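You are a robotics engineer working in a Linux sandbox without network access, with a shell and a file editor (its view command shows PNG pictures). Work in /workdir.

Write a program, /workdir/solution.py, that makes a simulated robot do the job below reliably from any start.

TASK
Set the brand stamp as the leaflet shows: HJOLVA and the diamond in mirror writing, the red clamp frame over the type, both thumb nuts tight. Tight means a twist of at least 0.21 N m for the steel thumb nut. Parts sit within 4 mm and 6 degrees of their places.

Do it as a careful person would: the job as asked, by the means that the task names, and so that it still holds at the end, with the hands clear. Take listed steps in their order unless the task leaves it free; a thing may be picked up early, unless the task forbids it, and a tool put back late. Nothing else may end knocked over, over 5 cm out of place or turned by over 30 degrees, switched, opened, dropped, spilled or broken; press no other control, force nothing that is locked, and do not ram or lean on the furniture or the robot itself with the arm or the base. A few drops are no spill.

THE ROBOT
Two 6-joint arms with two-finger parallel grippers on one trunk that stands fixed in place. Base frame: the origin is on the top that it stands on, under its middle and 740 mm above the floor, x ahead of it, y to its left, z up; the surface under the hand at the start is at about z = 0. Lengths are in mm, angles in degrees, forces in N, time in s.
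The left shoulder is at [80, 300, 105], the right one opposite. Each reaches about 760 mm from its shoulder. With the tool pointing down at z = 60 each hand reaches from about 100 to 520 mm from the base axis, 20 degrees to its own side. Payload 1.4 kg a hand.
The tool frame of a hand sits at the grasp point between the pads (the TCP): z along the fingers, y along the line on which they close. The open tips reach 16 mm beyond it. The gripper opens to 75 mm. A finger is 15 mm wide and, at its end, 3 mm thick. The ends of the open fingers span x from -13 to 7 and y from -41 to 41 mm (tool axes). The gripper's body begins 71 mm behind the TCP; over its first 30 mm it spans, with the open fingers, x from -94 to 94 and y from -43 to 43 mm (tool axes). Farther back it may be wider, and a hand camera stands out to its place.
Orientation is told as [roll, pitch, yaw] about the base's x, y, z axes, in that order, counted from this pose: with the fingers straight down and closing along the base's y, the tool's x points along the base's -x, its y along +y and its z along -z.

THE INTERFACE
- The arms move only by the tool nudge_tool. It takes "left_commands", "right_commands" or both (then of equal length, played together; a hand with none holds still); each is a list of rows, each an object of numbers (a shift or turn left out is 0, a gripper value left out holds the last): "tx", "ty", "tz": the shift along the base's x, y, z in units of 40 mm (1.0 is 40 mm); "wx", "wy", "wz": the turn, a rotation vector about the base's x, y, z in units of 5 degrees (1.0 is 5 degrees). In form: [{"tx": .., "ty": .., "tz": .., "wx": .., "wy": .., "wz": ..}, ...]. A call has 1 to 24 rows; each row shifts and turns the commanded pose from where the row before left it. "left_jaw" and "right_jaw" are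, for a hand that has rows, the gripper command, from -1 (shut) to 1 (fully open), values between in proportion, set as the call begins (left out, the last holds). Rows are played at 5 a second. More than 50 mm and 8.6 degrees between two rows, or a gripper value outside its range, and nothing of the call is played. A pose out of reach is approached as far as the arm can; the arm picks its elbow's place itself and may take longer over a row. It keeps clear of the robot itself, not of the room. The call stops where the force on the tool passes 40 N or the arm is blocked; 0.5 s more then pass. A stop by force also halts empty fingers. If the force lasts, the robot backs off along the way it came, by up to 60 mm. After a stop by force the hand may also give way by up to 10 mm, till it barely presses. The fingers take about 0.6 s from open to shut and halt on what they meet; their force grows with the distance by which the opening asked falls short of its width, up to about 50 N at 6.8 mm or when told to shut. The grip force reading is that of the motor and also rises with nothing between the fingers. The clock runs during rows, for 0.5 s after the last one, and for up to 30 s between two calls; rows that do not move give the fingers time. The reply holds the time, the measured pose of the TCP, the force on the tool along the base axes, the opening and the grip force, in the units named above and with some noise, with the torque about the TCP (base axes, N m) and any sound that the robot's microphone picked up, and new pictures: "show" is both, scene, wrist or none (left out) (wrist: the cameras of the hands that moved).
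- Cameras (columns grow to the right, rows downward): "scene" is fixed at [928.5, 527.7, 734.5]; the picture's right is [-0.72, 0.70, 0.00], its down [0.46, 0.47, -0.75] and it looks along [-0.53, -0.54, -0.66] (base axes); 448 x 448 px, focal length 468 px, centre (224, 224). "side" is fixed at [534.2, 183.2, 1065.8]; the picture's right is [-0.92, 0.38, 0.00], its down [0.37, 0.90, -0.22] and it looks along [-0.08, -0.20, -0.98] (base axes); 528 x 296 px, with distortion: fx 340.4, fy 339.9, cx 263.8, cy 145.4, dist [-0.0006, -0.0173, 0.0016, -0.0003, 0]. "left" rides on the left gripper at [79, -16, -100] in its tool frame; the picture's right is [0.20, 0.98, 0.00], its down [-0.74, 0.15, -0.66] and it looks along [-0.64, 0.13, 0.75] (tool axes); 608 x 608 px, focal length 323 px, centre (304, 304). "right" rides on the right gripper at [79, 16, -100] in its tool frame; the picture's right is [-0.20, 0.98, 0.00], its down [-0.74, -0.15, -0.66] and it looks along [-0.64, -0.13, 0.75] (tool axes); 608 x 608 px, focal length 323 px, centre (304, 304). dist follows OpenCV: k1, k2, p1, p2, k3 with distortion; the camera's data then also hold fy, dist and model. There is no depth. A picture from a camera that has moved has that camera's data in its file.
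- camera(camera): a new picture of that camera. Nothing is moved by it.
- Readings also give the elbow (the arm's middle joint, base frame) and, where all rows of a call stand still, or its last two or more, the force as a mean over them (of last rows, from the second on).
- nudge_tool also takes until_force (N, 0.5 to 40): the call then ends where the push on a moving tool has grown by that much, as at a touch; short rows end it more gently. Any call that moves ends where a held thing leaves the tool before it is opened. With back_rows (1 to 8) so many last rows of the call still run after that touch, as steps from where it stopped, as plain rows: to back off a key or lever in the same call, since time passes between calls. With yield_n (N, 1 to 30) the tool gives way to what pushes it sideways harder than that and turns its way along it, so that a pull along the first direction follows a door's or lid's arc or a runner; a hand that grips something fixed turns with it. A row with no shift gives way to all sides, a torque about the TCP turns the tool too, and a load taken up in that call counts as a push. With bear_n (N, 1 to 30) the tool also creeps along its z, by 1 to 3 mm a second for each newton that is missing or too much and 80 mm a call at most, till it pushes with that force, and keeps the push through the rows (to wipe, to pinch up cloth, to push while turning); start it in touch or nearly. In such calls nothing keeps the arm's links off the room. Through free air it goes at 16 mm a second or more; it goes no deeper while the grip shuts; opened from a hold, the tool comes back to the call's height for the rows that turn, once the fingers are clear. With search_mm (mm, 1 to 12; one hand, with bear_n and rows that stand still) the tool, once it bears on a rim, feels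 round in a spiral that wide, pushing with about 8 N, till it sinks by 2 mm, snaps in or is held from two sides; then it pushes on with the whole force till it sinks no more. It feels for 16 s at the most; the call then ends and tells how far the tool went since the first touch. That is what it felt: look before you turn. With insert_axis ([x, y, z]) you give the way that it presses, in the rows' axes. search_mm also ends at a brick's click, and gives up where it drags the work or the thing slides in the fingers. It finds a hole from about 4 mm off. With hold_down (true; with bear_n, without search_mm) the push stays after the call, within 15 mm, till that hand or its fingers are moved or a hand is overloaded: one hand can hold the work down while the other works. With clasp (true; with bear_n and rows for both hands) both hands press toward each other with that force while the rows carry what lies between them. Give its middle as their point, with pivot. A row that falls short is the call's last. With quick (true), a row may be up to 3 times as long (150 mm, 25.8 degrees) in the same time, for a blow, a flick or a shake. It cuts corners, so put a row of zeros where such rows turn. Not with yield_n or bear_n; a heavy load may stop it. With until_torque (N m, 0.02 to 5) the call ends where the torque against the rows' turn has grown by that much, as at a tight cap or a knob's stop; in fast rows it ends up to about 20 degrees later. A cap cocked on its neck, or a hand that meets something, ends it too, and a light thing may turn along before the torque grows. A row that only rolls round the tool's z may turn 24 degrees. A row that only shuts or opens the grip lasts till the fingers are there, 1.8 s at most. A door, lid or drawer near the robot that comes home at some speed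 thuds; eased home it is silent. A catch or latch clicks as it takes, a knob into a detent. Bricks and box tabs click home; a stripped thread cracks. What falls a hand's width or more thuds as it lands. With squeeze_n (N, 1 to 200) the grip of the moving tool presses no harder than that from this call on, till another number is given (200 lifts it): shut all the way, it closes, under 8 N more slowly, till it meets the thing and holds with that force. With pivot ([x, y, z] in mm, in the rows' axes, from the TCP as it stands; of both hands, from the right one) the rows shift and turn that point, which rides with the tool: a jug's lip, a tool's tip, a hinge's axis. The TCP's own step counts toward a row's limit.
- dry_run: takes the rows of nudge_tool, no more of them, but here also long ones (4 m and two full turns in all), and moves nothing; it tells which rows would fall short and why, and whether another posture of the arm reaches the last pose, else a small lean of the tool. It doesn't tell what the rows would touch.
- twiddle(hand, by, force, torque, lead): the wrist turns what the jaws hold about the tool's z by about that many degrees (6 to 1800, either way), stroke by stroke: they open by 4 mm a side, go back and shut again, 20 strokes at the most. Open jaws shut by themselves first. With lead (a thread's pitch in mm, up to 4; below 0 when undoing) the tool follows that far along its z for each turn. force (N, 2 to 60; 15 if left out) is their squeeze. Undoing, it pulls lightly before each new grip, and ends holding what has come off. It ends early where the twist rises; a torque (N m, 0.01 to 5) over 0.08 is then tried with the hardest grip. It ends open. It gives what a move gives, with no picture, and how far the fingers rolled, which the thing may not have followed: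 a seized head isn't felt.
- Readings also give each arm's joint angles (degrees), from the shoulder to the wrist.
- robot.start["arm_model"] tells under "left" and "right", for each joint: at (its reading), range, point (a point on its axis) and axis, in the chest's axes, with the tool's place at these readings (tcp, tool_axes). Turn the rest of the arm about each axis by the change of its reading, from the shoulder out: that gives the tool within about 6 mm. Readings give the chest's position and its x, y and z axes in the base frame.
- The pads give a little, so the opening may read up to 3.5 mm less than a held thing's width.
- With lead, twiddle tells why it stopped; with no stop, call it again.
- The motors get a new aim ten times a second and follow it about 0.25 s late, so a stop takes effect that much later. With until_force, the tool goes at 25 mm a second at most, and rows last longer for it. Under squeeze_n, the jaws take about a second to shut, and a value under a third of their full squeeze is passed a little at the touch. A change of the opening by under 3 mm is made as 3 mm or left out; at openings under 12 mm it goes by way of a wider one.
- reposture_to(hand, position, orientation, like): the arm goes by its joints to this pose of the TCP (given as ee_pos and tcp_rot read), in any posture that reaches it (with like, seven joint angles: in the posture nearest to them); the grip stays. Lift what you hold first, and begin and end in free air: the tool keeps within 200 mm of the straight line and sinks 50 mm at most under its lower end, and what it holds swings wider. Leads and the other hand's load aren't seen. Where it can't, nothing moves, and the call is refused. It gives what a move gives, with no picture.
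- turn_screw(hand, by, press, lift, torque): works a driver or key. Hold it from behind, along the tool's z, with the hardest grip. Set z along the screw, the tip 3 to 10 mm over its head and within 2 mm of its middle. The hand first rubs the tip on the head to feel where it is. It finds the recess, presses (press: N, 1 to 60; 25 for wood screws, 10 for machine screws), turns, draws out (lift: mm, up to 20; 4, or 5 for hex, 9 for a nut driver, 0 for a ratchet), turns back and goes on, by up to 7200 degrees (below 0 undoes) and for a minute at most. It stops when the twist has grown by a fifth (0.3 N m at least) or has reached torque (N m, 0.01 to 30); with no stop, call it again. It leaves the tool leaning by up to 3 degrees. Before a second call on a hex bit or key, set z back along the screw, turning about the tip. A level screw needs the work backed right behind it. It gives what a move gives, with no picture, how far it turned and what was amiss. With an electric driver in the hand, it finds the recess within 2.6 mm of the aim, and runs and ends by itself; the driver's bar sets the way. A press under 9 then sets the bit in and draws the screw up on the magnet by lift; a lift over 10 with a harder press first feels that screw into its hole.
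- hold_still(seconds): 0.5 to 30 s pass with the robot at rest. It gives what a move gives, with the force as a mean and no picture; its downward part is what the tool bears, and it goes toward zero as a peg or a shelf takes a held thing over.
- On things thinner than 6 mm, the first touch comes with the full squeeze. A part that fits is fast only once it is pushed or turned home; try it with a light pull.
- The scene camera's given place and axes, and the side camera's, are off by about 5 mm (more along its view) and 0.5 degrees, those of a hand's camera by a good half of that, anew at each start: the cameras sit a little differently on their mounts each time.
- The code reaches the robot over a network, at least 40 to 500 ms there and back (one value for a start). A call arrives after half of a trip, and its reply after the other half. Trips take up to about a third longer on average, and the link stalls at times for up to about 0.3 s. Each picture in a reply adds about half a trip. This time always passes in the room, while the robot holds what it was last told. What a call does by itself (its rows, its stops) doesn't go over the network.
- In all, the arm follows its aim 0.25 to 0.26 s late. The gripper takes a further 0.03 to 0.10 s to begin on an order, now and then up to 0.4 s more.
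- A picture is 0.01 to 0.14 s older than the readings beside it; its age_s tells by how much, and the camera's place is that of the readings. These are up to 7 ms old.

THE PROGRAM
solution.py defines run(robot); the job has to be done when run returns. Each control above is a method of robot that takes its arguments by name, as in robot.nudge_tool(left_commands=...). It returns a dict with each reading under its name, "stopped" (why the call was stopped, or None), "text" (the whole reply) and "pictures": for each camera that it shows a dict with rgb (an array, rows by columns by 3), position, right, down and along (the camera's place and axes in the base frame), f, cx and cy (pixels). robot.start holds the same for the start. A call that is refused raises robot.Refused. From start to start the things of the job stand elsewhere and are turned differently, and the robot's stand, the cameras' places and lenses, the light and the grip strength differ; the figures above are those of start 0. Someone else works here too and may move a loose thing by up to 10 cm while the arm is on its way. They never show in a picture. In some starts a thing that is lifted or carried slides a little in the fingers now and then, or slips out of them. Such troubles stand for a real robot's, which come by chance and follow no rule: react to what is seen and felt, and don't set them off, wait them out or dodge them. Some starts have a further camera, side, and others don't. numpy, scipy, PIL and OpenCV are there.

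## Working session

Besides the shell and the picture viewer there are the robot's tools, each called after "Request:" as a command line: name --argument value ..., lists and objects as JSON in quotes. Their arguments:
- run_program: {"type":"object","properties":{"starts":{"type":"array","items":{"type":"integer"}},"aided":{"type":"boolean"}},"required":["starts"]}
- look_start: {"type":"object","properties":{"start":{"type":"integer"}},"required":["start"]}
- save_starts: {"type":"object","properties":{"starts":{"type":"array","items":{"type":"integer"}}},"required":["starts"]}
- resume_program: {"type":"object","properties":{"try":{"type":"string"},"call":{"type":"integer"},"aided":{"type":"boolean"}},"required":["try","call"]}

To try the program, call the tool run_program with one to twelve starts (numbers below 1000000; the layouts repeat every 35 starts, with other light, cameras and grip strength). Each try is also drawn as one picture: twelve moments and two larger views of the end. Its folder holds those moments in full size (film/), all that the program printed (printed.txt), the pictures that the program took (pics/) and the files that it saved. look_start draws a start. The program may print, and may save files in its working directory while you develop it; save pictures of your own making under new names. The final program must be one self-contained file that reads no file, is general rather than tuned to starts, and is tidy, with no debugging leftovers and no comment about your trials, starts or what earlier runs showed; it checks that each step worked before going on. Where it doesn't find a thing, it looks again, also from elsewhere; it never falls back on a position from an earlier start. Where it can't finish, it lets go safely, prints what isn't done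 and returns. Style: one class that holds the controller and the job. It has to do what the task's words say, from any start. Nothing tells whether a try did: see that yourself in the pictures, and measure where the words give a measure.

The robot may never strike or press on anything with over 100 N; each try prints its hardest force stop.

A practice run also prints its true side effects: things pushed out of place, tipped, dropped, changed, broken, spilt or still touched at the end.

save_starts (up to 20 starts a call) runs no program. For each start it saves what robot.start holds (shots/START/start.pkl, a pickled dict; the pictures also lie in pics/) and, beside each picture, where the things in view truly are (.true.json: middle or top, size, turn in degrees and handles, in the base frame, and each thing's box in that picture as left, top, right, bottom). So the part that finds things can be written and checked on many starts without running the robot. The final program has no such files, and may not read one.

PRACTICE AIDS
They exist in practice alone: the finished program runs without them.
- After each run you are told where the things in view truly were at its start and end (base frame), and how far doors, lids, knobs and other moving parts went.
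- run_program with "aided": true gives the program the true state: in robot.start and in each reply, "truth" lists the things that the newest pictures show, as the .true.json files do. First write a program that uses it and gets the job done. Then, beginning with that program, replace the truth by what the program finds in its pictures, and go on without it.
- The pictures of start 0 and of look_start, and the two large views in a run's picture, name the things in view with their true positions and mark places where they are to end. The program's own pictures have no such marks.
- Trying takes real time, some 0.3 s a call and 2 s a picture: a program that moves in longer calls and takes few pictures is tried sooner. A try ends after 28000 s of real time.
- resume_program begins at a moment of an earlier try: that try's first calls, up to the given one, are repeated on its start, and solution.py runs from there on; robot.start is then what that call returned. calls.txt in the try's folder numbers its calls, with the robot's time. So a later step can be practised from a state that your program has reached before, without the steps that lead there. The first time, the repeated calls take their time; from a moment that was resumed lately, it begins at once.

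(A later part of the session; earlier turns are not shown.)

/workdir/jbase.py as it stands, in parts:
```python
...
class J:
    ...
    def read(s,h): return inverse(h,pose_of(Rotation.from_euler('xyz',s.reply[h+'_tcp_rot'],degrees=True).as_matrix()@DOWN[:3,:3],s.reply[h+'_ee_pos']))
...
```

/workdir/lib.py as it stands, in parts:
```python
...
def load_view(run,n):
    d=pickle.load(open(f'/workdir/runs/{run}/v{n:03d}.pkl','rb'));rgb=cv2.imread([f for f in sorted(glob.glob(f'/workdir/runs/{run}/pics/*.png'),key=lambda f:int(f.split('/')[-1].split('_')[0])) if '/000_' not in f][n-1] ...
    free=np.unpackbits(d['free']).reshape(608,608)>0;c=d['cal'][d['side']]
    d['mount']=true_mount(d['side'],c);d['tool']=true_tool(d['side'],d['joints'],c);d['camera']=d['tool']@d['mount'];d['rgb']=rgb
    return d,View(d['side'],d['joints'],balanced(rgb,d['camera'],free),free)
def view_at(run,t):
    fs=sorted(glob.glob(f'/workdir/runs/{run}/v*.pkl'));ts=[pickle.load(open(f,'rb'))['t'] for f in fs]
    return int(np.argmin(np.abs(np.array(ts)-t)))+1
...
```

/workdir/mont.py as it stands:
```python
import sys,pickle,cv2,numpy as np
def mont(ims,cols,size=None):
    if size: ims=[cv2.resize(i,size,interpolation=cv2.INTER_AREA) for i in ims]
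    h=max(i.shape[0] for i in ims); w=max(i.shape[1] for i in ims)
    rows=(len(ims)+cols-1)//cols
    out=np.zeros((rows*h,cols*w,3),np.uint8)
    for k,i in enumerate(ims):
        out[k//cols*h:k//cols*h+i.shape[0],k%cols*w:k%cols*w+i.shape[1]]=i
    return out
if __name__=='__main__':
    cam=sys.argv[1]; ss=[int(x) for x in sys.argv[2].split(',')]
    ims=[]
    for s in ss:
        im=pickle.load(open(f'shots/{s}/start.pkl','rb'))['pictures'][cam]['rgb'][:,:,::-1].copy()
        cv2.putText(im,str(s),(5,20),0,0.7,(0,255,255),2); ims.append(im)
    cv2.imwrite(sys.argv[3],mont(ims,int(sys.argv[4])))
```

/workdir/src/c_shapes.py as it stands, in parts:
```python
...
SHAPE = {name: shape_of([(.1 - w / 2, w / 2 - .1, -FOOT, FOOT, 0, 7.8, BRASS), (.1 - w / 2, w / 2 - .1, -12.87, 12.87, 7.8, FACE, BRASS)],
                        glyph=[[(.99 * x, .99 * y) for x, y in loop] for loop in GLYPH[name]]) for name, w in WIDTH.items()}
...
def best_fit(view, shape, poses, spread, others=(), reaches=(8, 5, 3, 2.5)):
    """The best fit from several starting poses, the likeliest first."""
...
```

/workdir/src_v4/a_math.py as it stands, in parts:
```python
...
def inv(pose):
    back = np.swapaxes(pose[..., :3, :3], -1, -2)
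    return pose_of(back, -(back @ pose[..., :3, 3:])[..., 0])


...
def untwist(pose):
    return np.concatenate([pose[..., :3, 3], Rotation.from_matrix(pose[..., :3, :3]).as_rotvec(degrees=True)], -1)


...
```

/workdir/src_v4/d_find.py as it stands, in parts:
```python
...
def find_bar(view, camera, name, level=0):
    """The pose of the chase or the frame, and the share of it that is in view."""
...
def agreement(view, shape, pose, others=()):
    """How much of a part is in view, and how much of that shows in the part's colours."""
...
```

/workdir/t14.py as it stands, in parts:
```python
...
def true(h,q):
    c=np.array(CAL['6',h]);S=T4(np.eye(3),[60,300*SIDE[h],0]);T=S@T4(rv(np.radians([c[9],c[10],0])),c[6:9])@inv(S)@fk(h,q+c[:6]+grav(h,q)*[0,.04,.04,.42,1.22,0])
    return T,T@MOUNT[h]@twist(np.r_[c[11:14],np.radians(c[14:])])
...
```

View /workdir/v/a.png

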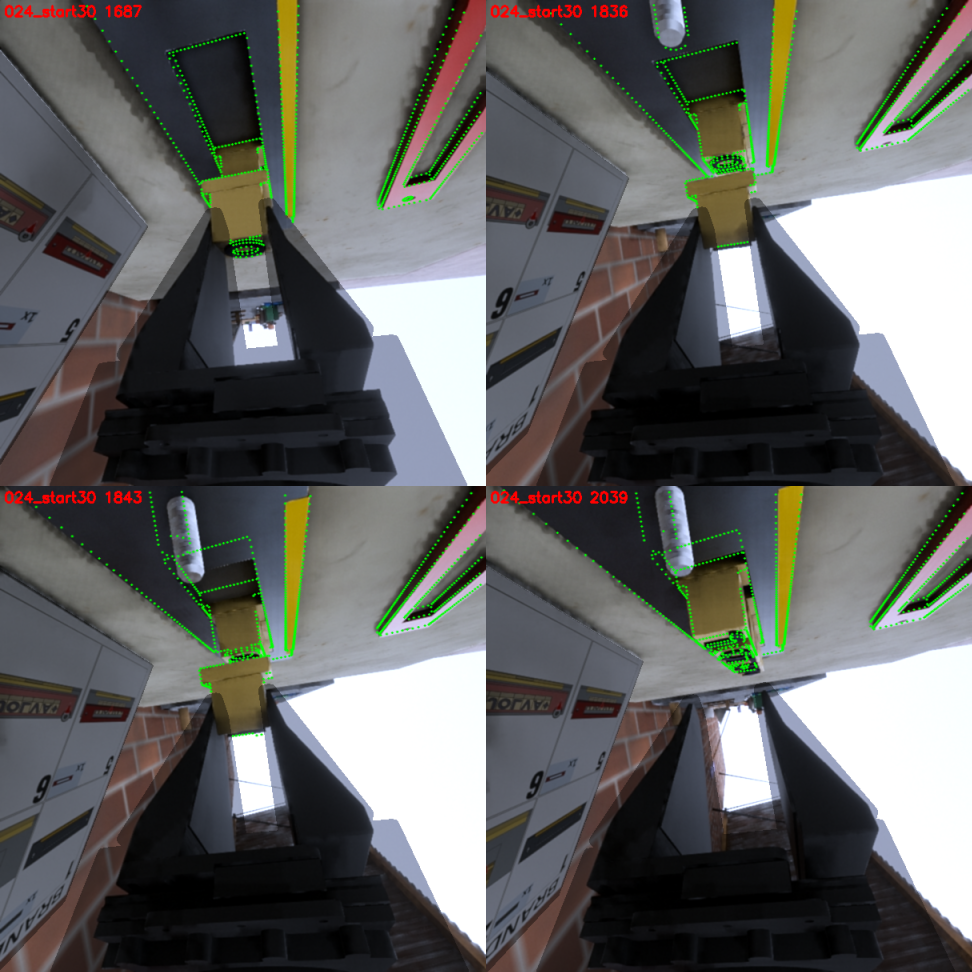

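```bash
cd /workdir; export OMP_NUM_THREADS=1 OPENBLAS_NUM_THREADS=1; cat lib.py s.py t57.py; sed -n 1,303p src/d_find.py
```

```text
import glob,pickle,json,sys
for _f in sorted(glob.glob('/workdir/src/[a-e]_*.py')): exec(compile(open(_f).read(),_f,'exec'))
from mont import mont
np.set_printoptions(precision=2,suppress=True,linewidth=190)
def tname(t): 
    n=t['name'].replace('letter ','').replace(' type','').replace('steel thumb ','').replace('stamp ','').replace('clamp ','')
    return n.upper() if len(n)==1 else n
def truths(lst):
    out={}
    for t in lst:
        n=tname(t)
        if n=='nut': n='nut 2' if 'nut 1' in out else 'nut 1'
        out[n]=planar(*t['centre'][:2],t['yaw'])@shift(0,.5*(n=='chase'),0)
    return out
def load_view(run,n):
    d=pickle.load(open(f'/workdir/runs/{run}/v{n:03d}.pkl','rb'));rgb=cv2.imread([f for f in sorted(glob.glob(f'/workdir/runs/{run}/pics/*.png'),key=lambda f:int(f.split('/')[-1].split('_')[0])) if '/000_' not in f][n-1])[...,::-1].copy()
    free=np.unpackbits(d['free']).reshape(608,608)>0;c=d['cal'][d['side']]
    d['mount']=true_mount(d['side'],c);d['tool']=true_tool(d['side'],d['joints'],c);d['camera']=d['tool']@d['mount'];d['rgb']=rgb
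    return d,View(d['side'],d['joints'],balanced(rgb,d['camera'],free),free)
def view_at(run,t):
    fs=sorted(glob.glob(f'/workdir/runs/{run}/v*.pkl'));ts=[pickle.load(open(f,'rb'))['t'] for f in fs]
    return int(np.argmin(np.abs(np.array(ts)-t)))+1
def overlay(view,scene,sc=1):
    im=cv2.resize(np.clip(view.image*np.where(view.free,1,.6)[...,None],0,255).astype(np.uint8)[...,::-1].copy(),None,fx=sc,fy=sc,interpolation=cv2.INTER_CUBIC)
    for k,(sh,M) in enumerate(scene):
        p,n,a,b=visible_edges(view,sh,M,scene[:k]+scene[k+1:]) if agreement(view,sh,M)[0]>0 else ([],)*4
        if len(p):
            for u in project(app(M,p)): cv2.circle(im,tuple(np.round(((u+.5)*sc-.5)*16).astype(int).tolist()),14,(0,255,0),-1,cv2.LINE_AA,4)
    return im
# s.py run t1 t2 ... : montage of the wrist pictures nearest to these times, with the believed poses drawn
exec(open('/workdir/lib.py').read())
args=sys.argv[1:];ims=[];raw='raw' in args;args=[a for a in args if a!='raw'];sc=1.
for a in args:
    if '_start' in a: run=a;continue
    if a.startswith('x'): sc=float(a[1:]);continue
    n=view_at(run,float(a));d,v=load_view(run,n);back=inv(d['camera'])
    scene=[(SHAPE[k],back@p) for k,p in d['poses'].items()]+[(SHAPE[k],back@d['poses']['chase']@p) for k,p in d['seated'].items()]
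    if d['held']: scene.append((SHAPE[d['held']],inv(d['mount'])@d['in_hand']))
    im=d['rgb'][...,::-1].copy() if raw else overlay(v,scene)
    cv2.putText(im,'%s %d'%(run,d['t']),(5,20),0,.6,(0,0,255),2);ims.append(cv2.resize(im,None,fx=sc,fy=sc,interpolation=cv2.INTER_AREA))
c=min(len(ims),int(1300/ims[0].shape[1]) or 1)
while len(ims)%c: ims.append(ims[0]*0)
cv2.imwrite('v/a.png',np.vstack([np.hstack(ims[i:i+c]) for i in range(0,len(ims),c)]))
# things that moved while not being handled (from the truth in the saved views)
import sys,glob,pickle,os,numpy as np
for run in sorted(glob.glob('/workdir/runs/0[12][0-9]_start*')):
    if int(run.split('/')[-1][:3])<int(sys.argv[1]): continue
    last={};handled=set();out=[]
    for f in sorted(glob.glob(run+'/v*.pkl')):
        d=pickle.load(open(f,'rb'))
        if d['held']: handled.add(d['held'].split()[0].lower())
        for t in d.get('truth') or []:
            n=t['name'];c=np.array(t['centre'])
            if 'nut' in n: continue
            k=n.replace('letter ','').replace(' type','').replace('clamp ','').replace('stamp ','')
            if n in last and np.linalg.norm(c-last[n][0])>6 and k not in handled and (d['held'] or '').lower()!=k: out.append((k,round(last[n][1]),round(d['t']),last[n][0].round().tolist(),c.round().tolist()))
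            last[n]=c,d['t']
    if out: print(run[14:],out)
# ---------------------------------------------------------------- finding things in a wrist picture
FINGER_OUTLINE = np.array([(7, 0, 16), (-6, 0, 16), (7, 3, 16), (-6, 3, 16), (7, 9, -12), (-30, 9, -12), (8, 25, -58),
                           (8, 1, -58), (-56, 1, -36), (-94, 1, -56), (-94, 25, -58), (8, 16, -36)], float)
PIXELS = grid(*[np.arange(SIZE)] * 2).reshape(SIZE, SIZE, 2)[..., ::-1]
RAYS = rays_of(PIXELS).astype(np.float32)


def disc(radius):
    return cv2.getStructuringElement(cv2.MORPH_ELLIPSE, (2 * radius + 1,) * 2)


def beside_hand(mount, opening):
    """The pixels that the hand does not cover."""
    finger = FINGER_OUTLINE + [0, opening / 2, 0]
    body = grid((-94, 8), (-max(43, opening / 2 + 25), max(43, opening / 2 + 25)), (-62, -95))
    cover = np.zeros((SIZE, SIZE), np.uint8)
    for points in (finger, finger * [1, -1, 1], body):
        cv2.fillConvexPoly(cover, cv2.convexHull(project(app(inv(mount), points)).round().astype(np.int32)), 1)
    return np.maximum.accumulate(cover * (PIXELS[..., 1] > 430), 0) + cv2.dilate(cover, disc(7)) == 0


def beside_balls(camera, balls):
    centres = app(inv(camera), balls[:, :3])
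    edge = np.sqrt(np.maximum(norm(centres) ** 2 - (balls[:, 3] + 10) ** 2, 0))
    cover = (unit(RAYS[2::4, 2::4]) @ centres.T > edge).any(-1)
    return cv2.resize(np.uint8(cover), (SIZE, SIZE), interpolation=cv2.INTER_NEAREST) == 0


def beside_leaflet(camera, leaflet):
    eye = inv(leaflet) @ camera
    rays = RAYS @ eye[:3, :3].T.astype(np.float32)
    normal = np.array([0, -np.cos(np.radians(LEAFLET_LEAN)), np.sin(np.radians(LEAFLET_LEAN))])
    t = normal @ ([0, -LEAFLET_FRONT, 0] - eye[:3, 3]) / (rays @ normal + 1e-9)
    x, z = (eye[k, 3] + t * rays[..., k] for k in (0, 2))
    return ~((t > 0) & (np.abs(x) < LEAFLET_HALF + 5) & (z > 4) & (z < LEAFLET_TOP + 15))


def on_plane(camera, pixels, z):
    rays = rays_of(pixels) @ camera[:3, :3].T
    return camera[:3, 3] + rays * (z - camera[2, 3]) / np.minimum(rays[..., 2:], -1e-3)


def balanced(rgb, camera, free):
    """The picture with the table's colour turned into the standard grey."""
    spots = on_plane(camera, PIXELS[4::8, 4::8], 0)
    table = free[4::8, 4::8] & (np.abs(spots[..., 0] - 280) < 400) & (np.abs(spots[..., 1]) < 520)
    samples = rgb[4::8, 4::8][table if table.sum() > 150 else free[4::8, 4::8]].astype(float)
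    samples = samples[samples.min(1) >= .75 * np.percentile(samples.min(1), 80)]
    return cv2.GaussianBlur(rgb.astype(np.float32), (0, 0), .6) * (COLOUR[TABLE] / (np.median(samples, 0) + 1)).astype(np.float32)


def tints(image):
    """How warm and how red each pixel is, whatever its brightness, and its brightness."""
    r, g, b = np.moveaxis(image, -1, 0)
    return (r - b) / (r + b + 20), (r - g - .6 * np.maximum(g - b, 0)) / (r + g + 20), (r + g + b) / 3


def ramp(x, low, high):
    return np.clip((x - low) / (high - low), 0, 1)


def evidence(image):
    """From 0 to 1, how much each pixel looks like brass or yellow, like the frame and like the chase."""
    warm, red, light = tints(image)
    red = ramp(red, .12, .22)
    return ramp(warm, .14, .26) * (1 - red), red, np.maximum(ramp(-light, -95, -65), ramp(-warm, .06, .12)) * ramp(-warm, -.1, -.02)


def brassy(image):
    """From 0 to 1, how much each pixel could be brass, also where that is pale with gloss."""
    warm, red, light = tints(image)
    return np.maximum(ramp(warm, .1, .18), ramp(warm, .025, .06) * ramp(light, 150, 165)) * ramp(-red, -.2, -.1)


def from_above(view, camera, layers, z, scale, reach):
    """Layers of the picture redrawn on a level plane round the camera, where they are valid, and the corner's place."""
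    corner = camera[:2, 3] - reach
    steps = np.arange(0, 2 * reach, scale)
    seen = app(inv(camera), np.stack(np.broadcast_arrays(corner[0] + steps, corner[1] + steps[:, None], z), -1))
    pixels = project(seen)
    valid = inside(view.free, pixels) & (seen[..., 2] > 25)
    return [lookup(layer, pixels) * valid for layer in layers], valid.astype(np.float32), corner


def peaks(score, least, radius, count):
    y, x = np.nonzero((score >= cv2.dilate(score, disc(radius))) & (score > least))
    return [(x[i], y[i]) for i in np.argsort(-score[y, x])[:count]]


GLYPH_SCALE, GLYPH_HALF, GLYPH_YAWS = 1.25, 15, np.arange(0, 360, 7.5)


def glyph_templates():
    steps = np.arange(-GLYPH_HALF, GLYPH_HALF + 1) * GLYPH_SCALE
    points = (grid(steps, steps)[:, ::-1] @ turn(2, GLYPH_YAWS)[:, :2, :2]).astype(np.float32)
    masks = np.vstack([(np.abs(points) < [w / 2 - .3, 12.7]).all(-1) for w in WIDTH.values()]).astype(np.float32)
    inks = np.vstack([lookup(cv2.GaussianBlur(SHAPE[name].ink.astype(np.float32), (0, 0), 20), points * 20 + 320) for name in WIDTH])
    return unit((np.average(inks, 1, masks)[:, None] - inks) * masks).astype(np.float32), masks


GLYPH_TEMPLATES, GLYPH_MASKS = glyph_templates()


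def find_types(view, camera, z=0):
    """Upright types, told apart by their glyphs: (name, pose) pairs, the best first."""
    layers = [*evidence(view.image)[:2], view.image @ np.float32([1, .5, -.8])]
    reach = min(2 * (camera[2, 3] - z - FACE), 400)
    (brass, red, gold), valid, corner = from_above(view, camera, layers, z + FACE + .8, GLYPH_SCALE, reach)
    ink = ramp(cv2.morphologyEx(gold, cv2.MORPH_BLACKHAT, disc(7)), 35, 80) * ramp(-gold, -60, -25)
    ink *= cv2.dilate(brass, disc(14)) * valid * (1 - red)
    size, found = 2 * GLYPH_HALF + 1, []
    gold, valid = (np.pad(layer, GLYPH_HALF + 7) for layer in (gold, valid))
    for x, y in peaks(cv2.GaussianBlur(ink, (0, 0), 5), .06, 9, 14):
        patches, shown = (np.lib.stride_tricks.sliding_window_view(layer[y:y + size + 14, x:x + size + 14], (size, size))
                          .reshape(-1, size * size) for layer in (gold, valid))
        count = GLYPH_MASKS.sum(1)
        spread = patches ** 2 @ GLYPH_MASKS.T - (patches @ GLYPH_MASKS.T) ** 2 / count
        match = patches @ GLYPH_TEMPLATES.T / np.sqrt(np.maximum(spread, 150 * count)) * (shown @ GLYPH_MASKS.T > .97 * count)
        match = match.reshape(15, 15, len(WIDTH), -1)
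        dy, dx, kind, yaw = np.unravel_index(match.argmax(), match.shape)
        best, second = np.sort(match.max((0, 1, 3)))[:-3:-1]
        if best > .7 and best - second > .06:
            spot = corner + np.array([x + dx - 7, y + dy - 7]) * GLYPH_SCALE
            found.append((best, list(WIDTH)[kind], shift(z=z) @ planar(*spot, GLYPH_YAWS[yaw])))
    return [entry[1:] for entry in sorted(found, key=lambda entry: -entry[0])]


def brass_blobs(view, scene):
    """Patches of brass that no known part accounts for, as (pixel, map of +1 on the patch, -1 beside it, 0 if in doubt)."""
    warm, _, light = tints(view.image)
    known = np.zeros((SIZE, SIZE), np.uint8)
    for shape, pose in scene:
        for box in shape.boxes.reshape(-1, 7):
            corners = app(pose, grid(box[0:2], box[2:4], box[4:6]))
            if box[6] in (BRASS, YELLOW) and corners[:, 2].min() > 10:
                cv2.fillConvexPoly(known, cv2.convexHull(project(corners).round().astype(np.int32)), 1)
    counts = view.free & (cv2.dilate(known, disc(5)) == 0)
    brass = brassy(view.image) * counts
    solid = cv2.morphologyEx(cv2.morphologyEx(np.uint8(brass > .5), cv2.MORPH_OPEN, disc(2)), cv2.MORPH_CLOSE, disc(5))
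    count, labels, stats, middles = cv2.connectedComponentsWithStats(cv2.morphologyEx(solid, cv2.MORPH_OPEN, disc(3)))
    doubt = ~counts | (light < 45) & (warm < 0)
    return [(middles[k], np.float32(np.where(doubt, 0, 2 * brass * cv2.dilate(np.uint8(labels == k), disc(6)) - 1)))
            for k in 1 + np.argsort(-stats[1:, 4])[:6] if stats[k, 4] > 250]


RESTING = (turn(2, np.arange(0, 360, 10))[:, None] @ [np.eye(4), turn(1, 90), turn(0, BACK_TILT), turn(0, 180)]).reshape(-1, 4, 4)
TUMBLED = np.vstack([RESTING, pose_of(Rotation.random(1500, random_state=0).as_matrix(), np.zeros(3))])


def outline_poses(camera, name, pixel, patch, level):
    """Poses of a type, lying anyhow on a level, whose outline covers a patch best; and how well, from 0 to 1."""
    poses = lying(name, TUMBLED)
    heights = level + app(poses, [(0, 0, WAIST)])[:, 0, 2:]
    poses = shift(*on_plane(camera, pixel[None], heights)[:, :2].T, level) @ poses
    scale = 1.6 * FOCAL / app(inv(camera), poses[0, :3, 3] + [0, 0, WAIST])[2]
    patch = cv2.warpAffine(patch, np.c_[np.eye(2) * scale, pixel - 27.5 * scale], (56, 56), flags=cv2.INTER_LINEAR | cv2.WARP_INVERSE_MAP)
    outlines = np.zeros((len(poses), 46, 46), np.uint8)
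    corners = (project(app(inv(camera) @ poses, corners_of(name).reshape(-1, 3))) - pixel) / scale + 22.5
    for outline, boxes in zip(outlines, np.round(16 * corners).astype(np.int32).reshape(-1, 2, 8, 2)):
        for box in boxes:
            cv2.fillConvexPoly(outline, cv2.convexHull(box), 1, shift=4)
    windows = np.lib.stride_tricks.sliding_window_view(patch, (46, 46)).reshape(121, -1)
    score = np.float32(outlines.reshape(len(poses), -1)) @ windows.T / np.maximum(patch, 0).sum()
    best = score.max(1) + .03 * (np.arange(len(poses)) < len(RESTING))
    order = np.argsort(-best)[:7]
    moved = pixel + scale * (np.c_[np.divmod(score[order].argmax(1), 11)][:, ::-1] - 5)
    poses = shift(*(on_plane(camera, moved, heights[order]) - on_plane(camera, pixel[None], heights[order])).T) @ poses[order]
    return (poses[:, None] @ turn(2, [0, 180])).reshape(-1, 4, 4), best.max()


def bar_template(name, yaw, scale):
    """Where the chase or the frame should and should not show its colours, seen from above."""
    steps = np.arange(-155, 156, scale)
    x, y = np.moveaxis(np.stack(np.meshgrid(steps, steps), -1) @ turn(2, yaw)[:2, :2], -1, 0)
    length, width = SHAPE[name].half[:2]
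    body = (np.abs(x) < length) & (np.abs(y) < width)
    ends = ~body & (np.abs(x) < length + 12) & (np.abs(y) < width)
    sides = ~body & (np.abs(x) < length) & (np.abs(y) < width + 8)
    if name == "frame":
        window = (np.abs(x) < 84) & (np.abs(y) < 8)
        return [np.float32(1. * body - 2 * window - 2 * ends - sides)], np.float32(body)
    strip = (np.abs(x) < 110) & (np.abs(y + 35) < 5)
    return [np.float32(1. * (body & ~strip) - ends - .5 * sides), np.float32(4 * strip)], np.float32(body)


def find_bar(view, camera, name, level=0):
    """The pose of the chase or the frame, and the share of it that is in view."""
    brass, red, dark = evidence(view.image)
    scale, z = 2.5, level + (2 * SHAPE[name].half[2] if name == "frame" else RIM)
    layers, valid, corner = from_above(view, camera, [red] if name == "frame" else [dark, brass], z, scale, min(2.2 * camera[2, 3], 560))
    count, labels, stats, _ = cv2.connectedComponentsWithStats(cv2.dilate(np.uint8(layers[-1] > .5), disc(1)))
    best = 0, None, 0
    for k in 1 + np.argsort(-stats[1:, 2:4].max(1))[:3]:
        spots = np.argwhere(labels == k)[:, ::-1]
        middle, sizes, angle = cv2.minAreaRect(spots.astype(np.float32))
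        if max(sizes) * scale < 60:
            continue
        angle += 90 * (sizes[1] > sizes[0])
        around = [cv2.getRectSubPix(np.pad(layer, 130), (241, 241), np.round(middle) + 130) for layer in
                  [valid] + [(2 * layer - 1) * valid for layer in layers]]
        for yaw in angle + np.add.outer([0] if name == "frame" else [0, 180], np.arange(-4, 5, 2)).ravel():
            templates, body = bar_template(name, yaw, scale)
            score = sum(cv2.matchTemplate(a, t, cv2.TM_CCORR) for a, t in zip(around[1:], templates)) / sum(np.abs(t).sum() for t in templates)
            _, top, _, (x, y) = cv2.minMaxLoc(score)
            share = (around[0][y:y + len(body), x:x + len(body)] * body).sum() / body.sum()
            if top > max(best[0], .12, .5 * share):
                place = corner + (np.round(middle) + [x, y] - 120 + len(body) // 2) * scale
                best = top, shift(z=level) @ planar(*place, yaw), share
    return best[1:]


def find_nuts(view, camera, z=0):
    """Poses of what looks like a disc with a hole, the best first. Steel mirrors the room, so only its edges count."""
    brass, red, _ = evidence(view.image)
    (coloured, *layers), valid, corner = from_above(view, camera, [brass + red, *np.moveaxis(view.image @ TINT_BOOST, -1, 0)],
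                                                    z + 12, 1, min(1.8 * camera[2, 3], 400))
    slopes = [cv2.Sobel(layer, -1, 1, 0) + 1j * cv2.Sobel(layer, -1, 0, 1) for layer in layers]
    edges = sum(s * s for s in slopes) / (sum(np.abs(s) ** 2 for s in slopes) + 35 ** 2)
    y, x = np.mgrid[-17:18, -17:18]

    def ring(layer, radius, width, around=1):
        weights = np.exp(-.5 * ((np.hypot(x, y) - radius) / width) ** 2)
        return cv2.filter2D(layer, -1, np.float32(weights * around / weights.sum()))

    def circle(radius, width):
        angle = 2 * np.arctan2(y, x)
        return ring(np.float32(edges.real), radius, width, np.cos(angle)) + ring(np.float32(edges.imag), radius, width, np.sin(angle))

    score = np.minimum(circle(4.4, .8), 1.5 * circle(13.7, 1)) * (ring(valid, 14, 2) > .99) * (ring(coloured, 10, 4) < .25)
    return [shift(*corner + spot, z) for spot in peaks(score, .33, 12, 3)]


def agreement(view, shape, pose, others=()):
    """How much of a part is in view, and how much of that shows in the part's colours."""
    corners = project(app(pose, shape.middle + shape.half * grid(*[(-1, 1)] * 3)))
    low, high = np.clip(corners.min(0), -SIZE, 2 * SIZE), np.clip(corners.max(0), -SIZE, 2 * SIZE)
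    pixels = grid(*np.linspace(low, high, 45).T)
    depth, material, _ = cast([(shape, pose)], pixels)
    part = depth < 1e5
    shown = part & inside(view.free, pixels) & (cast(others, pixels)[0] > depth - 1)
    colours = lookup(view.image, pixels[None])[0]
    brass, red, dark = evidence(colours)
    light = colours.mean(1)
    looks = np.choose(material, [0, dark, brass, brassy(colours), red, 1 - brass - red, ramp(-light, -130, -90)])
    return shown.sum() / max(part.sum(), 1), looks[shown].sum() / max(shown.sum(), 1)


# ---------------------------------------------------------------- finding the leaflet
# The darker panels of its print: from and to along its foot, from and to up its slope, and how dark.
PANELS = [(-195, -3, 274, 292, .35), (-193, -103, 181, 203, .7), (-100, 200, 151, 205, .38), (-196, -106, 48, 76, .55),
          (-96, -5, 49, 72, .35), (6, 96, 63, 86, .75), (106, 196, 57, 80, .75)]


def leaflet_print(step, blur):
    """Points on the leaflet and their brightness."""
    sheet = np.ones((310, 440), np.float32)
    for x0, x1, s0, s1, dark in PANELS:
        sheet[s0:s1, x0 + 220:x1 + 220] -= dark
    spots = grid(np.arange(-203, 204, step), np.arange(12, 292, step * .7))
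    x, s = spots.T
    lean = np.radians(LEAFLET_LEAN)
    return (np.c_[x, s * np.sin(lean) - LEAFLET_FRONT, s * np.cos(lean)],
            lookup(cv2.GaussianBlur(sheet, (0, 0), blur), spots[None] + [220, 0])[0])


def leaflet_match(pictures, places, step, blur):
    """For each place (x, y, yaw), how well the print fits pictures given as (rgb, free, camera, focal length)."""
    points, shade = leaflet_print(step, blur)
    total = np.zeros(len(places))
    for rgb, free, camera, focal in pictures:
        light = np.log(rgb.min(-1) + np.float32(25))
        sigma = min(blur * focal / 600, 6)
        light = np.where(free, cv2.GaussianBlur(light * free, (0, 0), sigma) / (cv2.GaussianBlur(np.float32(free), (0, 0), sigma) + 1e-6), 0)
        for i in range(0, len(places), 2000):
            poses = inv(camera) @ planar(*places[i:i + 2000].T)
            seen = app(poses, points).astype(np.float32)
            pixels = seen[..., :2] / np.maximum(seen[..., 2:], 1) * focal + (len(light) - 1) / 2
            values = cv2.remap(light, np.clip(pixels, -9, 2 * SIZE), None, cv2.INTER_NEAREST)
            eye = inv(poses)[:, :3, 3] - [0, -LEAFLET_FRONT, 0]
            shown = (values > 0) & (unit(eye) @ [0, -.87, .5] > .1)[:, None]
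            count = shown.sum(1) + 1e-6
            a, b = ((v - (v * shown).sum(1, keepdims=True) / count[:, None]) * shown for v in (values, shade))
            match = (a * b).sum(1) / np.sqrt(((a * a).sum(1) + .01 * count) * ((b * b).sum(1) + .002 * count + .05))
            total[i:i + 2000] += count / len(points) * (match * np.abs(match) - .08)
    return total


def find_leaflet(pictures, near=None):
    """The leaflet's place (x, y, yaw) and the weight of the evidence for it."""
    if near is None:
        places = grid(np.arange(250, 781, 22), np.arange(-480, 481, 22), np.arange(-180, 180, 7.5))
        facing = -planar(*places.T)[:, :2, 1]
        places = places[(facing * unit([330, 0] - places[:, :2])).sum(1) > .4]
        starts = places[np.argsort(-leaflet_match(pictures, places, 30, 14))[:30]]
    else:
        starts = np.array([near], float)
    for scale, keep, step, blur in ((1, 6, 20, 9), (.5, 3, 12, 6), (.25, 1, 10, 4), (.12, 1, 10, 4)):
        places = (starts[:, None] + grid(*[np.arange(-2, 3)] * 3) * [8, 8, 2.5] * scale).reshape(-1, 3)
        score = leaflet_match(pictures, places, step, blur)
        starts = places[np.argsort(-score)[:keep]]
    return starts[0], score.max()
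```

```bash
cd /workdir; export OMP_NUM_THREADS=1 OPENBLAS_NUM_THREADS=1; sed -n 1030,1200p runs/024_start30/log.txt | grep -v "blob\|frame\|nut" | cut -c1-150 | head -70; python3 t57.py 10
```

```text
2076   no chase q 0.60 n 286 [0.8 0.6]
2076   no J q 0.75 n 36 [0.8 0.9]
2081 look left
2081   no chase q 0.65 n 118 [0.1 0.7]
2081   no J q 0.62 n 53 [1.  0.7]
2096 look right
2096   no chase q 0.70 n 152 [0.7 0.7]
2101 look right
2101   saw chase q 0.79 n 286 s 9 
2107 look right
2107   saw chase q 0.77 n 146 s 140 [ 481.7   38.7    5.3    3.8   -2.9 -125.1]
2114 look right
2130 look left
2130   saw H q 1.00 n 44 s 2 
2136 look left
2145 look left
2152 look left
2163 look left
2170 look left
2170   no chase q 0.73 n 176 [0.5 0.9]
2170   saw H q 0.96 n 46 s 3 
2170   no J q 0.69 n 13 [0.3 0.7]
2176 look left
2176   no chase q 0.64 n 111 [0.1 0.7]
2176   saw H q 0.98 n 63 s 3 
2176   no J q 0.62 n 48 [1.  0.8]
2187 look left
2187   no chase q 0.74 n 208 [0.7 0.7]
2187   no J q 1.00 n 15 [0.9 0.9]
2192 look left
2205 look right
2213 look right
2213   no chase q 0.67 n 181 [0.5 0.8]
2226 look left
2234 look left
2244 look left
2256 look right
2267 look right
2267   no chase q 0.71 n 139 [0.7 0.8]
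2282 look left
2282   saw H q 1.00 n 44 s 3 
2290 look left
2303 look right
2303   saw H q 1.00 n 34 s 1 
2311 look right
2311   saw H q 1.00 n 29 s 1 
2321 look right
2328 look right
2328   saw chase q 0.84 n 112 s 15 
2328 CHECKPOINT 1184 None
2337 CAL left [0.42, -0.05, -0.0, 0.31, -1.73, 1.61, 2.84, 2.83, 1.54, 0.44, -0.3, -0.21, -0.57, -1.07, 0.12, 0.13, 0.15]
2337 CAL right [0.06, 0.87, 0.63, 0.84, 0.16, -3.46, 9.03, 1.53, 0.58, 0.04, -1.26, 0.11, -2.45, 0.96, 0.02, 0.08, 0.02]
2337 SD [0.13, 0.07, 0.07, 0.07, 0.03, 0.2, 0.98, 0.97, 0.36, 0.03, 0.05, 0.44, 0.16, 0.13, 0.02, 0.13, 0.15, 0.13, 0.11, 0.07, 0.06, 0.02, 0.2, 0.97,
015_start1 [('j', 460, 480, [478.0, -9.0, 18.0], [461.0, -61.0, 18.0])]
015_start8 [('leaflet', 155, 160, [638.0, 96.0, 133.0], [649.0, -35.0, 133.0])]
017_start10 [('l', 660, 679, [662.0, 88.0, 18.0], [668.0, 95.0, 18.0])]
017_start27 [('frame', 555, 568, [219.0, 16.0, 5.0], [172.0, 85.0, 5.0])]
018_start2 [('v', 327, 336, [308.0, 320.0, 18.0], [259.0, 238.0, 18.0]), ('j', 580, 598, [161.0, 38.0, 18.0], [208.0, 58.0, 15.0])]
018_start5 [('v', 210, 221, [355.0, 469.0, 18.0], [371.0, 535.0, 18.0])]
020_start0 [('chase', 197, 244, [644.0, -152.0, 20.0], [420.0, -118.0, 20.0])]
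020_start23 [('v', 245, 266, [711.0, 42.0, 18.0], [662.0, -58.0, 18.0])]
020_start3 [('chase', 308, 340, [659.0, 14.0, 20.0], [610.0, 38.0, 20.0])]
020_start32 [('o', 515, 538, [748.0, -2.0, 18.0], [683.0, -90.0, 18.0])]
021_start15 [('h', 443, 455, [666.0, 320.0, 18.0], [608.0, 272.0, 18.0])]
021_start23 [('v', 248, 270, [711.0, 42.0, 18.0], [663.0, -57.0, 18.0])]
021_start3 [('chase', 137, 193, [659.0, 14.0, 20.0], [374.0, 123.0, 20.0]), ('diamond', 212, 230, [438.0, -39.0, 18.0], [430.0, -29.0, 18.0]), ('a', 291, 311, [359.0, -159.0, 18.0], [326.0, -83.0, 18.0]), ('o', 565, 576, [522.0, -119.0, 18.0], [579.0, -105.0, 18.0])]
022_start18 [('h', 706, 726, [689.0, -93.0, 18.0], [656.0, -122.0, 18.0])]
022_start21 [('a', 143, 161, [407.0, -101.0, 18.0], [323.0, -72.0, 15.0])]
022_start23 [('diamond', 84, 102, [337.0, -55.0, 18.0], [324.0, -105.0, 15.0]), ('v', 317, 339, [711.0, 42.0, 18.0], [652.0, -77.0, 18.0])]
022_start24 [('h', 617, 635, [441.0, 1.0, 18.0], [498.0, 20.0, 15.0])]
022_start32 [('o', 493, 516, [748.0, -2.0, 18.0], [685.0, -90.0, 18.0])]
024_start16 [('diamond', 76, 98, [476.0, -67.0, 18.0], [448.0, -92.0, 9.0]), ('a', 236, 265, [471.0, 7.0, 18.0], [445.0, -53.0, 15.0]), ('v', 435, 463, [332.0, 288.0, 18.0], [281.0, 287.0, 13.0]), ('l', 658, 687, [489.0, 107.0, 18.0], [429.0, 92.0, 11.0]), ('o', 822, 846, [127.0, 239.0, 18.0], [174.0, 223.0, 14.0])]
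024_start19 [('diamond', 113, 136, [472.0, -65.0, 18.0], [425.0, 50.0, 18.0]), ('a', 217, 243, [542.0, -155.0, 18.0], [434.0, -53.0, 18.0]), ('v', 324, 351, [169.0, 265.0, 18.0], [225.0, 232.0, 18.0]), ('l', 431, 458, [403.0, -145.0, 18.0], [374.0, -167.0, 11.0]), ('l', 473, 494, [374.0, -167.0, 11.0], [370.0, -125.0, 11.0]), ('o', 660, 684, [273.0, 273.0, 18.0], [300.0, 176.0, 15.0]), ('j', 856, 883, [305.0, -179.0, 18.0], [290.0, -62.0, 10.0]), ('h', 1003, 1030, [476.0, 158.0, 18.0], [452.0, 63.0, 13.0]), ('frame', 1186, 1209, [205.0, 73.0, 5.0], [308.0, 93.0, 17.0])]
024_start25 [('diamond', 112, 130, [345.0, -319.0, 18.0], [356.0, -255.0, 18.0]), ('a', 225, 244, [316.0, -133.0, 18.0], [311.0, -110.0, 18.0]), ('a', 244, 252, [311.0, -110.0, 18.0], [361.0, -154.0, 18.0]), ('l', 409, 430, [498.0, 111.0, 18.0], [458.0, 107.0, 18.0]), ('o', 530, 550, [322.0, 366.0, 18.0], [381.0, 277.0, 18.0]), ('j', 650, 669, [314.0, -221.0, 18.0], [306.0, -167.0, 10.0]), ('h', 779, 800, [261.0, 412.0, 18.0], [286.0, 261.0, 13.0]), ('frame', 913, 934, [210.0, -28.0, 5.0], [336.0, 37.0, 14.0])]
024_start30 [('diamond', 160, 182, [261.0, -4.0, 18.0], [240.0, 34.0, 9.0]), ('diamond', 249, 257, [240.0, 34.0, 9.0], [206.0, -18.0, 9.0]), ('a', 410, 432, [304.0, -56.0, 18.0], [274.0, -2.0, 15.0]), ('v', 577, 602, [645.0, 199.0, 18.0], [637.0, 104.0, 13.0]), ('l', 1310, 1336, [206.0, 69.0, 18.0], [223.0, -23.0, 18.0]), ('o', 1408, 1432, [537.0, 390.0, 18.0], [455.0, 211.0, 14.0]), ('j', 1736, 1758, [151.0, -19.0, 18.0], [252.0, -24.0, 15.0])]
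024_start31 [('diamond', 86, 110, [348.0, -362.0, 18.0], [373.0, -349.0, 18.0]), ('a', 222, 226, [529.0, -185.0, 18.0], [567.0, -219.0, 18.0]), ('a', 243, 264, [567.0, -219.0, 18.0], [412.0, -192.0, 15.0]), ('v', 373, 395, [314.0, 296.0, 18.0], [285.0, 269.0, 18.0]), ('l', 766, 788, [236.0, -135.0, 18.0], [190.0, -134.0, 11.0]), ('o', 946, 968, [151.0, 192.0, 18.0], [199.0, 125.0, 14.0]), ('j', 1087, 1111, [170.0, -217.0, 18.0], [196.0, -193.0, 18.0]), ('h', 1214, 1238, [492.0, 196.0, 18.0], [497.0, 107.0, 15.0]), ('frame', 1469, 1491, [275.0, 46.0, 5.0], [321.0, 53.0, 5.0])]
024_start33 [('diamond', 56, 75, [311.0, -310.0, 18.0], [384.0, -277.0, 18.0]), ('a', 172, 195, [149.0, -66.0, 18.0], [219.0, -47.0, 18.0]), ('v', 274, 297, [469.0, 112.0, 18.0], [439.0, 88.0, 18.0]), ('l', 403, 423, [466.0, -109.0, 18.0], [443.0, -102.0, 11.0]), ('o', 555, 575, [381.0, 226.0, 18.0], [477.0, 160.0, 15.0]), ('j', 729, 750, [207.0, -123.0, 18.0], [211.0, -94.0, 10.0]), ('h', 968, 989, [467.0, 267.0, 18.0], [446.0, 164.0, 18.0]), ('frame', 1045, 1065, [232.0, 119.0, 5.0], [288.0, 59.0, 5.0])]
```

```bash
cd /workdir; export OMP_NUM_THREADS=1 OPENBLAS_NUM_THREADS=1; rm -f v/a.png; python3 s.py x0.7 024_start30 2044 2057 2064 2076 2101 2170; cat > t60.py <<'E'
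exec(open('/workdir/lib.py').read())
run='024_start30'
for t in (1837,1843,2039,2044,2049,2057,2064,2076,2096,2101,2107,2170,2187):
    d,v=load_view(run,view_at(run,t));cam=d['camera'];back=inv(cam)
    d0,_=load_view(run,view_at(run,1807));true=d0['poses']['chase']
    others=[(SHAPE[k],back@true@p) for k,p in d['seated'].items()]+([(SHAPE[d['held']],inv(d['mount'])@d['in_hand'])] if d['held'] else [])
    f=best_fit(v,SHAPE['chase'],[back@true],[6,6,6,3,3,4],others)
    p,share=find_bar(v,cam,'chase')
    print(t,f and ('%.2f %d'%(f.quality,f.count),untwist(inv(true)@cam@f.pose),agreement(v,SHAPE['chase'],f.pose,others)),'bar',p is not None and untwist(inv(true)@p),share)
E
python3 t60.py
```

```text
1837 ('0.86 249', array([ 2.01,  0.74,  0.33, -0.03, -0.07, -0.2 ]), (np.float64(0.16923076923076924), np.float64(0.9507659565318715))) bar False 0
1843 ('0.83 289', array([ 1.6 ,  1.09,  1.06, -0.  ,  0.03, -0.17]), (np.float64(0.31898971000935455), np.float64(0.9483894057287848))) bar [187.39 -15.62   0.     0.     0.   -10.26] 0.27448714
2039 ('0.88 276', array([ 2.09,  0.12,  0.31, -0.08, -0.07, -0.12]), (np.float64(0.26045627376425856), np.float64(0.9182265344327384))) bar False 0
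2044 ('0.98 298', array([ 1.81,  0.79,  0.64,  0.91, -0.11, -0.01]), (np.float64(0.7065989847715736), np.float64(0.9075327029173401))) bar False 0
2049 ('0.99 189', array([ 0.19, -1.5 ,  0.85, -0.01, -0.4 , -0.11]), (np.float64(0.5543766578249337), np.float64(0.8449834796230188))) bar False 0
2057 ('0.98 207', array([ 0.07,  0.39, -0.22,  0.2 ,  0.09,  0.09]), (np.float64(0.8037135278514589), np.float64(0.8152359059148102))) bar False 0
2064 ('0.99 217', array([ 0.4 ,  0.17,  0.89,  0.22, -0.39, -0.11]), (np.float64(0.5701598579040853), np.float64(0.8110895364826713))) bar False 0
2076 ('0.99 327', array([-0.08,  0.37, -0.62,  0.25,  0.25,  0.13]), (np.float64(0.7790404040404041), np.float64(0.8656882312348055))) bar False 0
2096 ('0.97 135', array([ 0.25,  1.07,  0.51, -0.2 , -0.06,  0.12]), (np.float64(0.6590909090909091), np.float64(0.8192702921349035))) bar False 0
2101 ('0.97 271', array([ 1.36,  0.03,  2.07,  0.62, -0.63,  0.2 ]), (np.float64(0.7230113636363636), np.float64(0.8426657566152996))) bar False 0
2107 ('0.99 143', array([-1.3 ,  0.28, -1.42, -0.08, -0.15,  0.1 ]), (np.float64(0.6308411214953271), np.float64(0.8009784839771412))) bar False 0
2170 ('0.83 154', array([ 0.13,  0.3 ,  0.5 ,  0.18, -0.6 , -0.18]), (np.float64(0.6006711409395973), np.float64(0.8164801570956267))) bar False 0
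2187 ('0.97 229', array([-0.68, -0.17, -0.45,  0.36,  0.31,  0.05]), (np.float64(0.6792717086834734), np.float64(0.8744634569305735))) bar False 0
```

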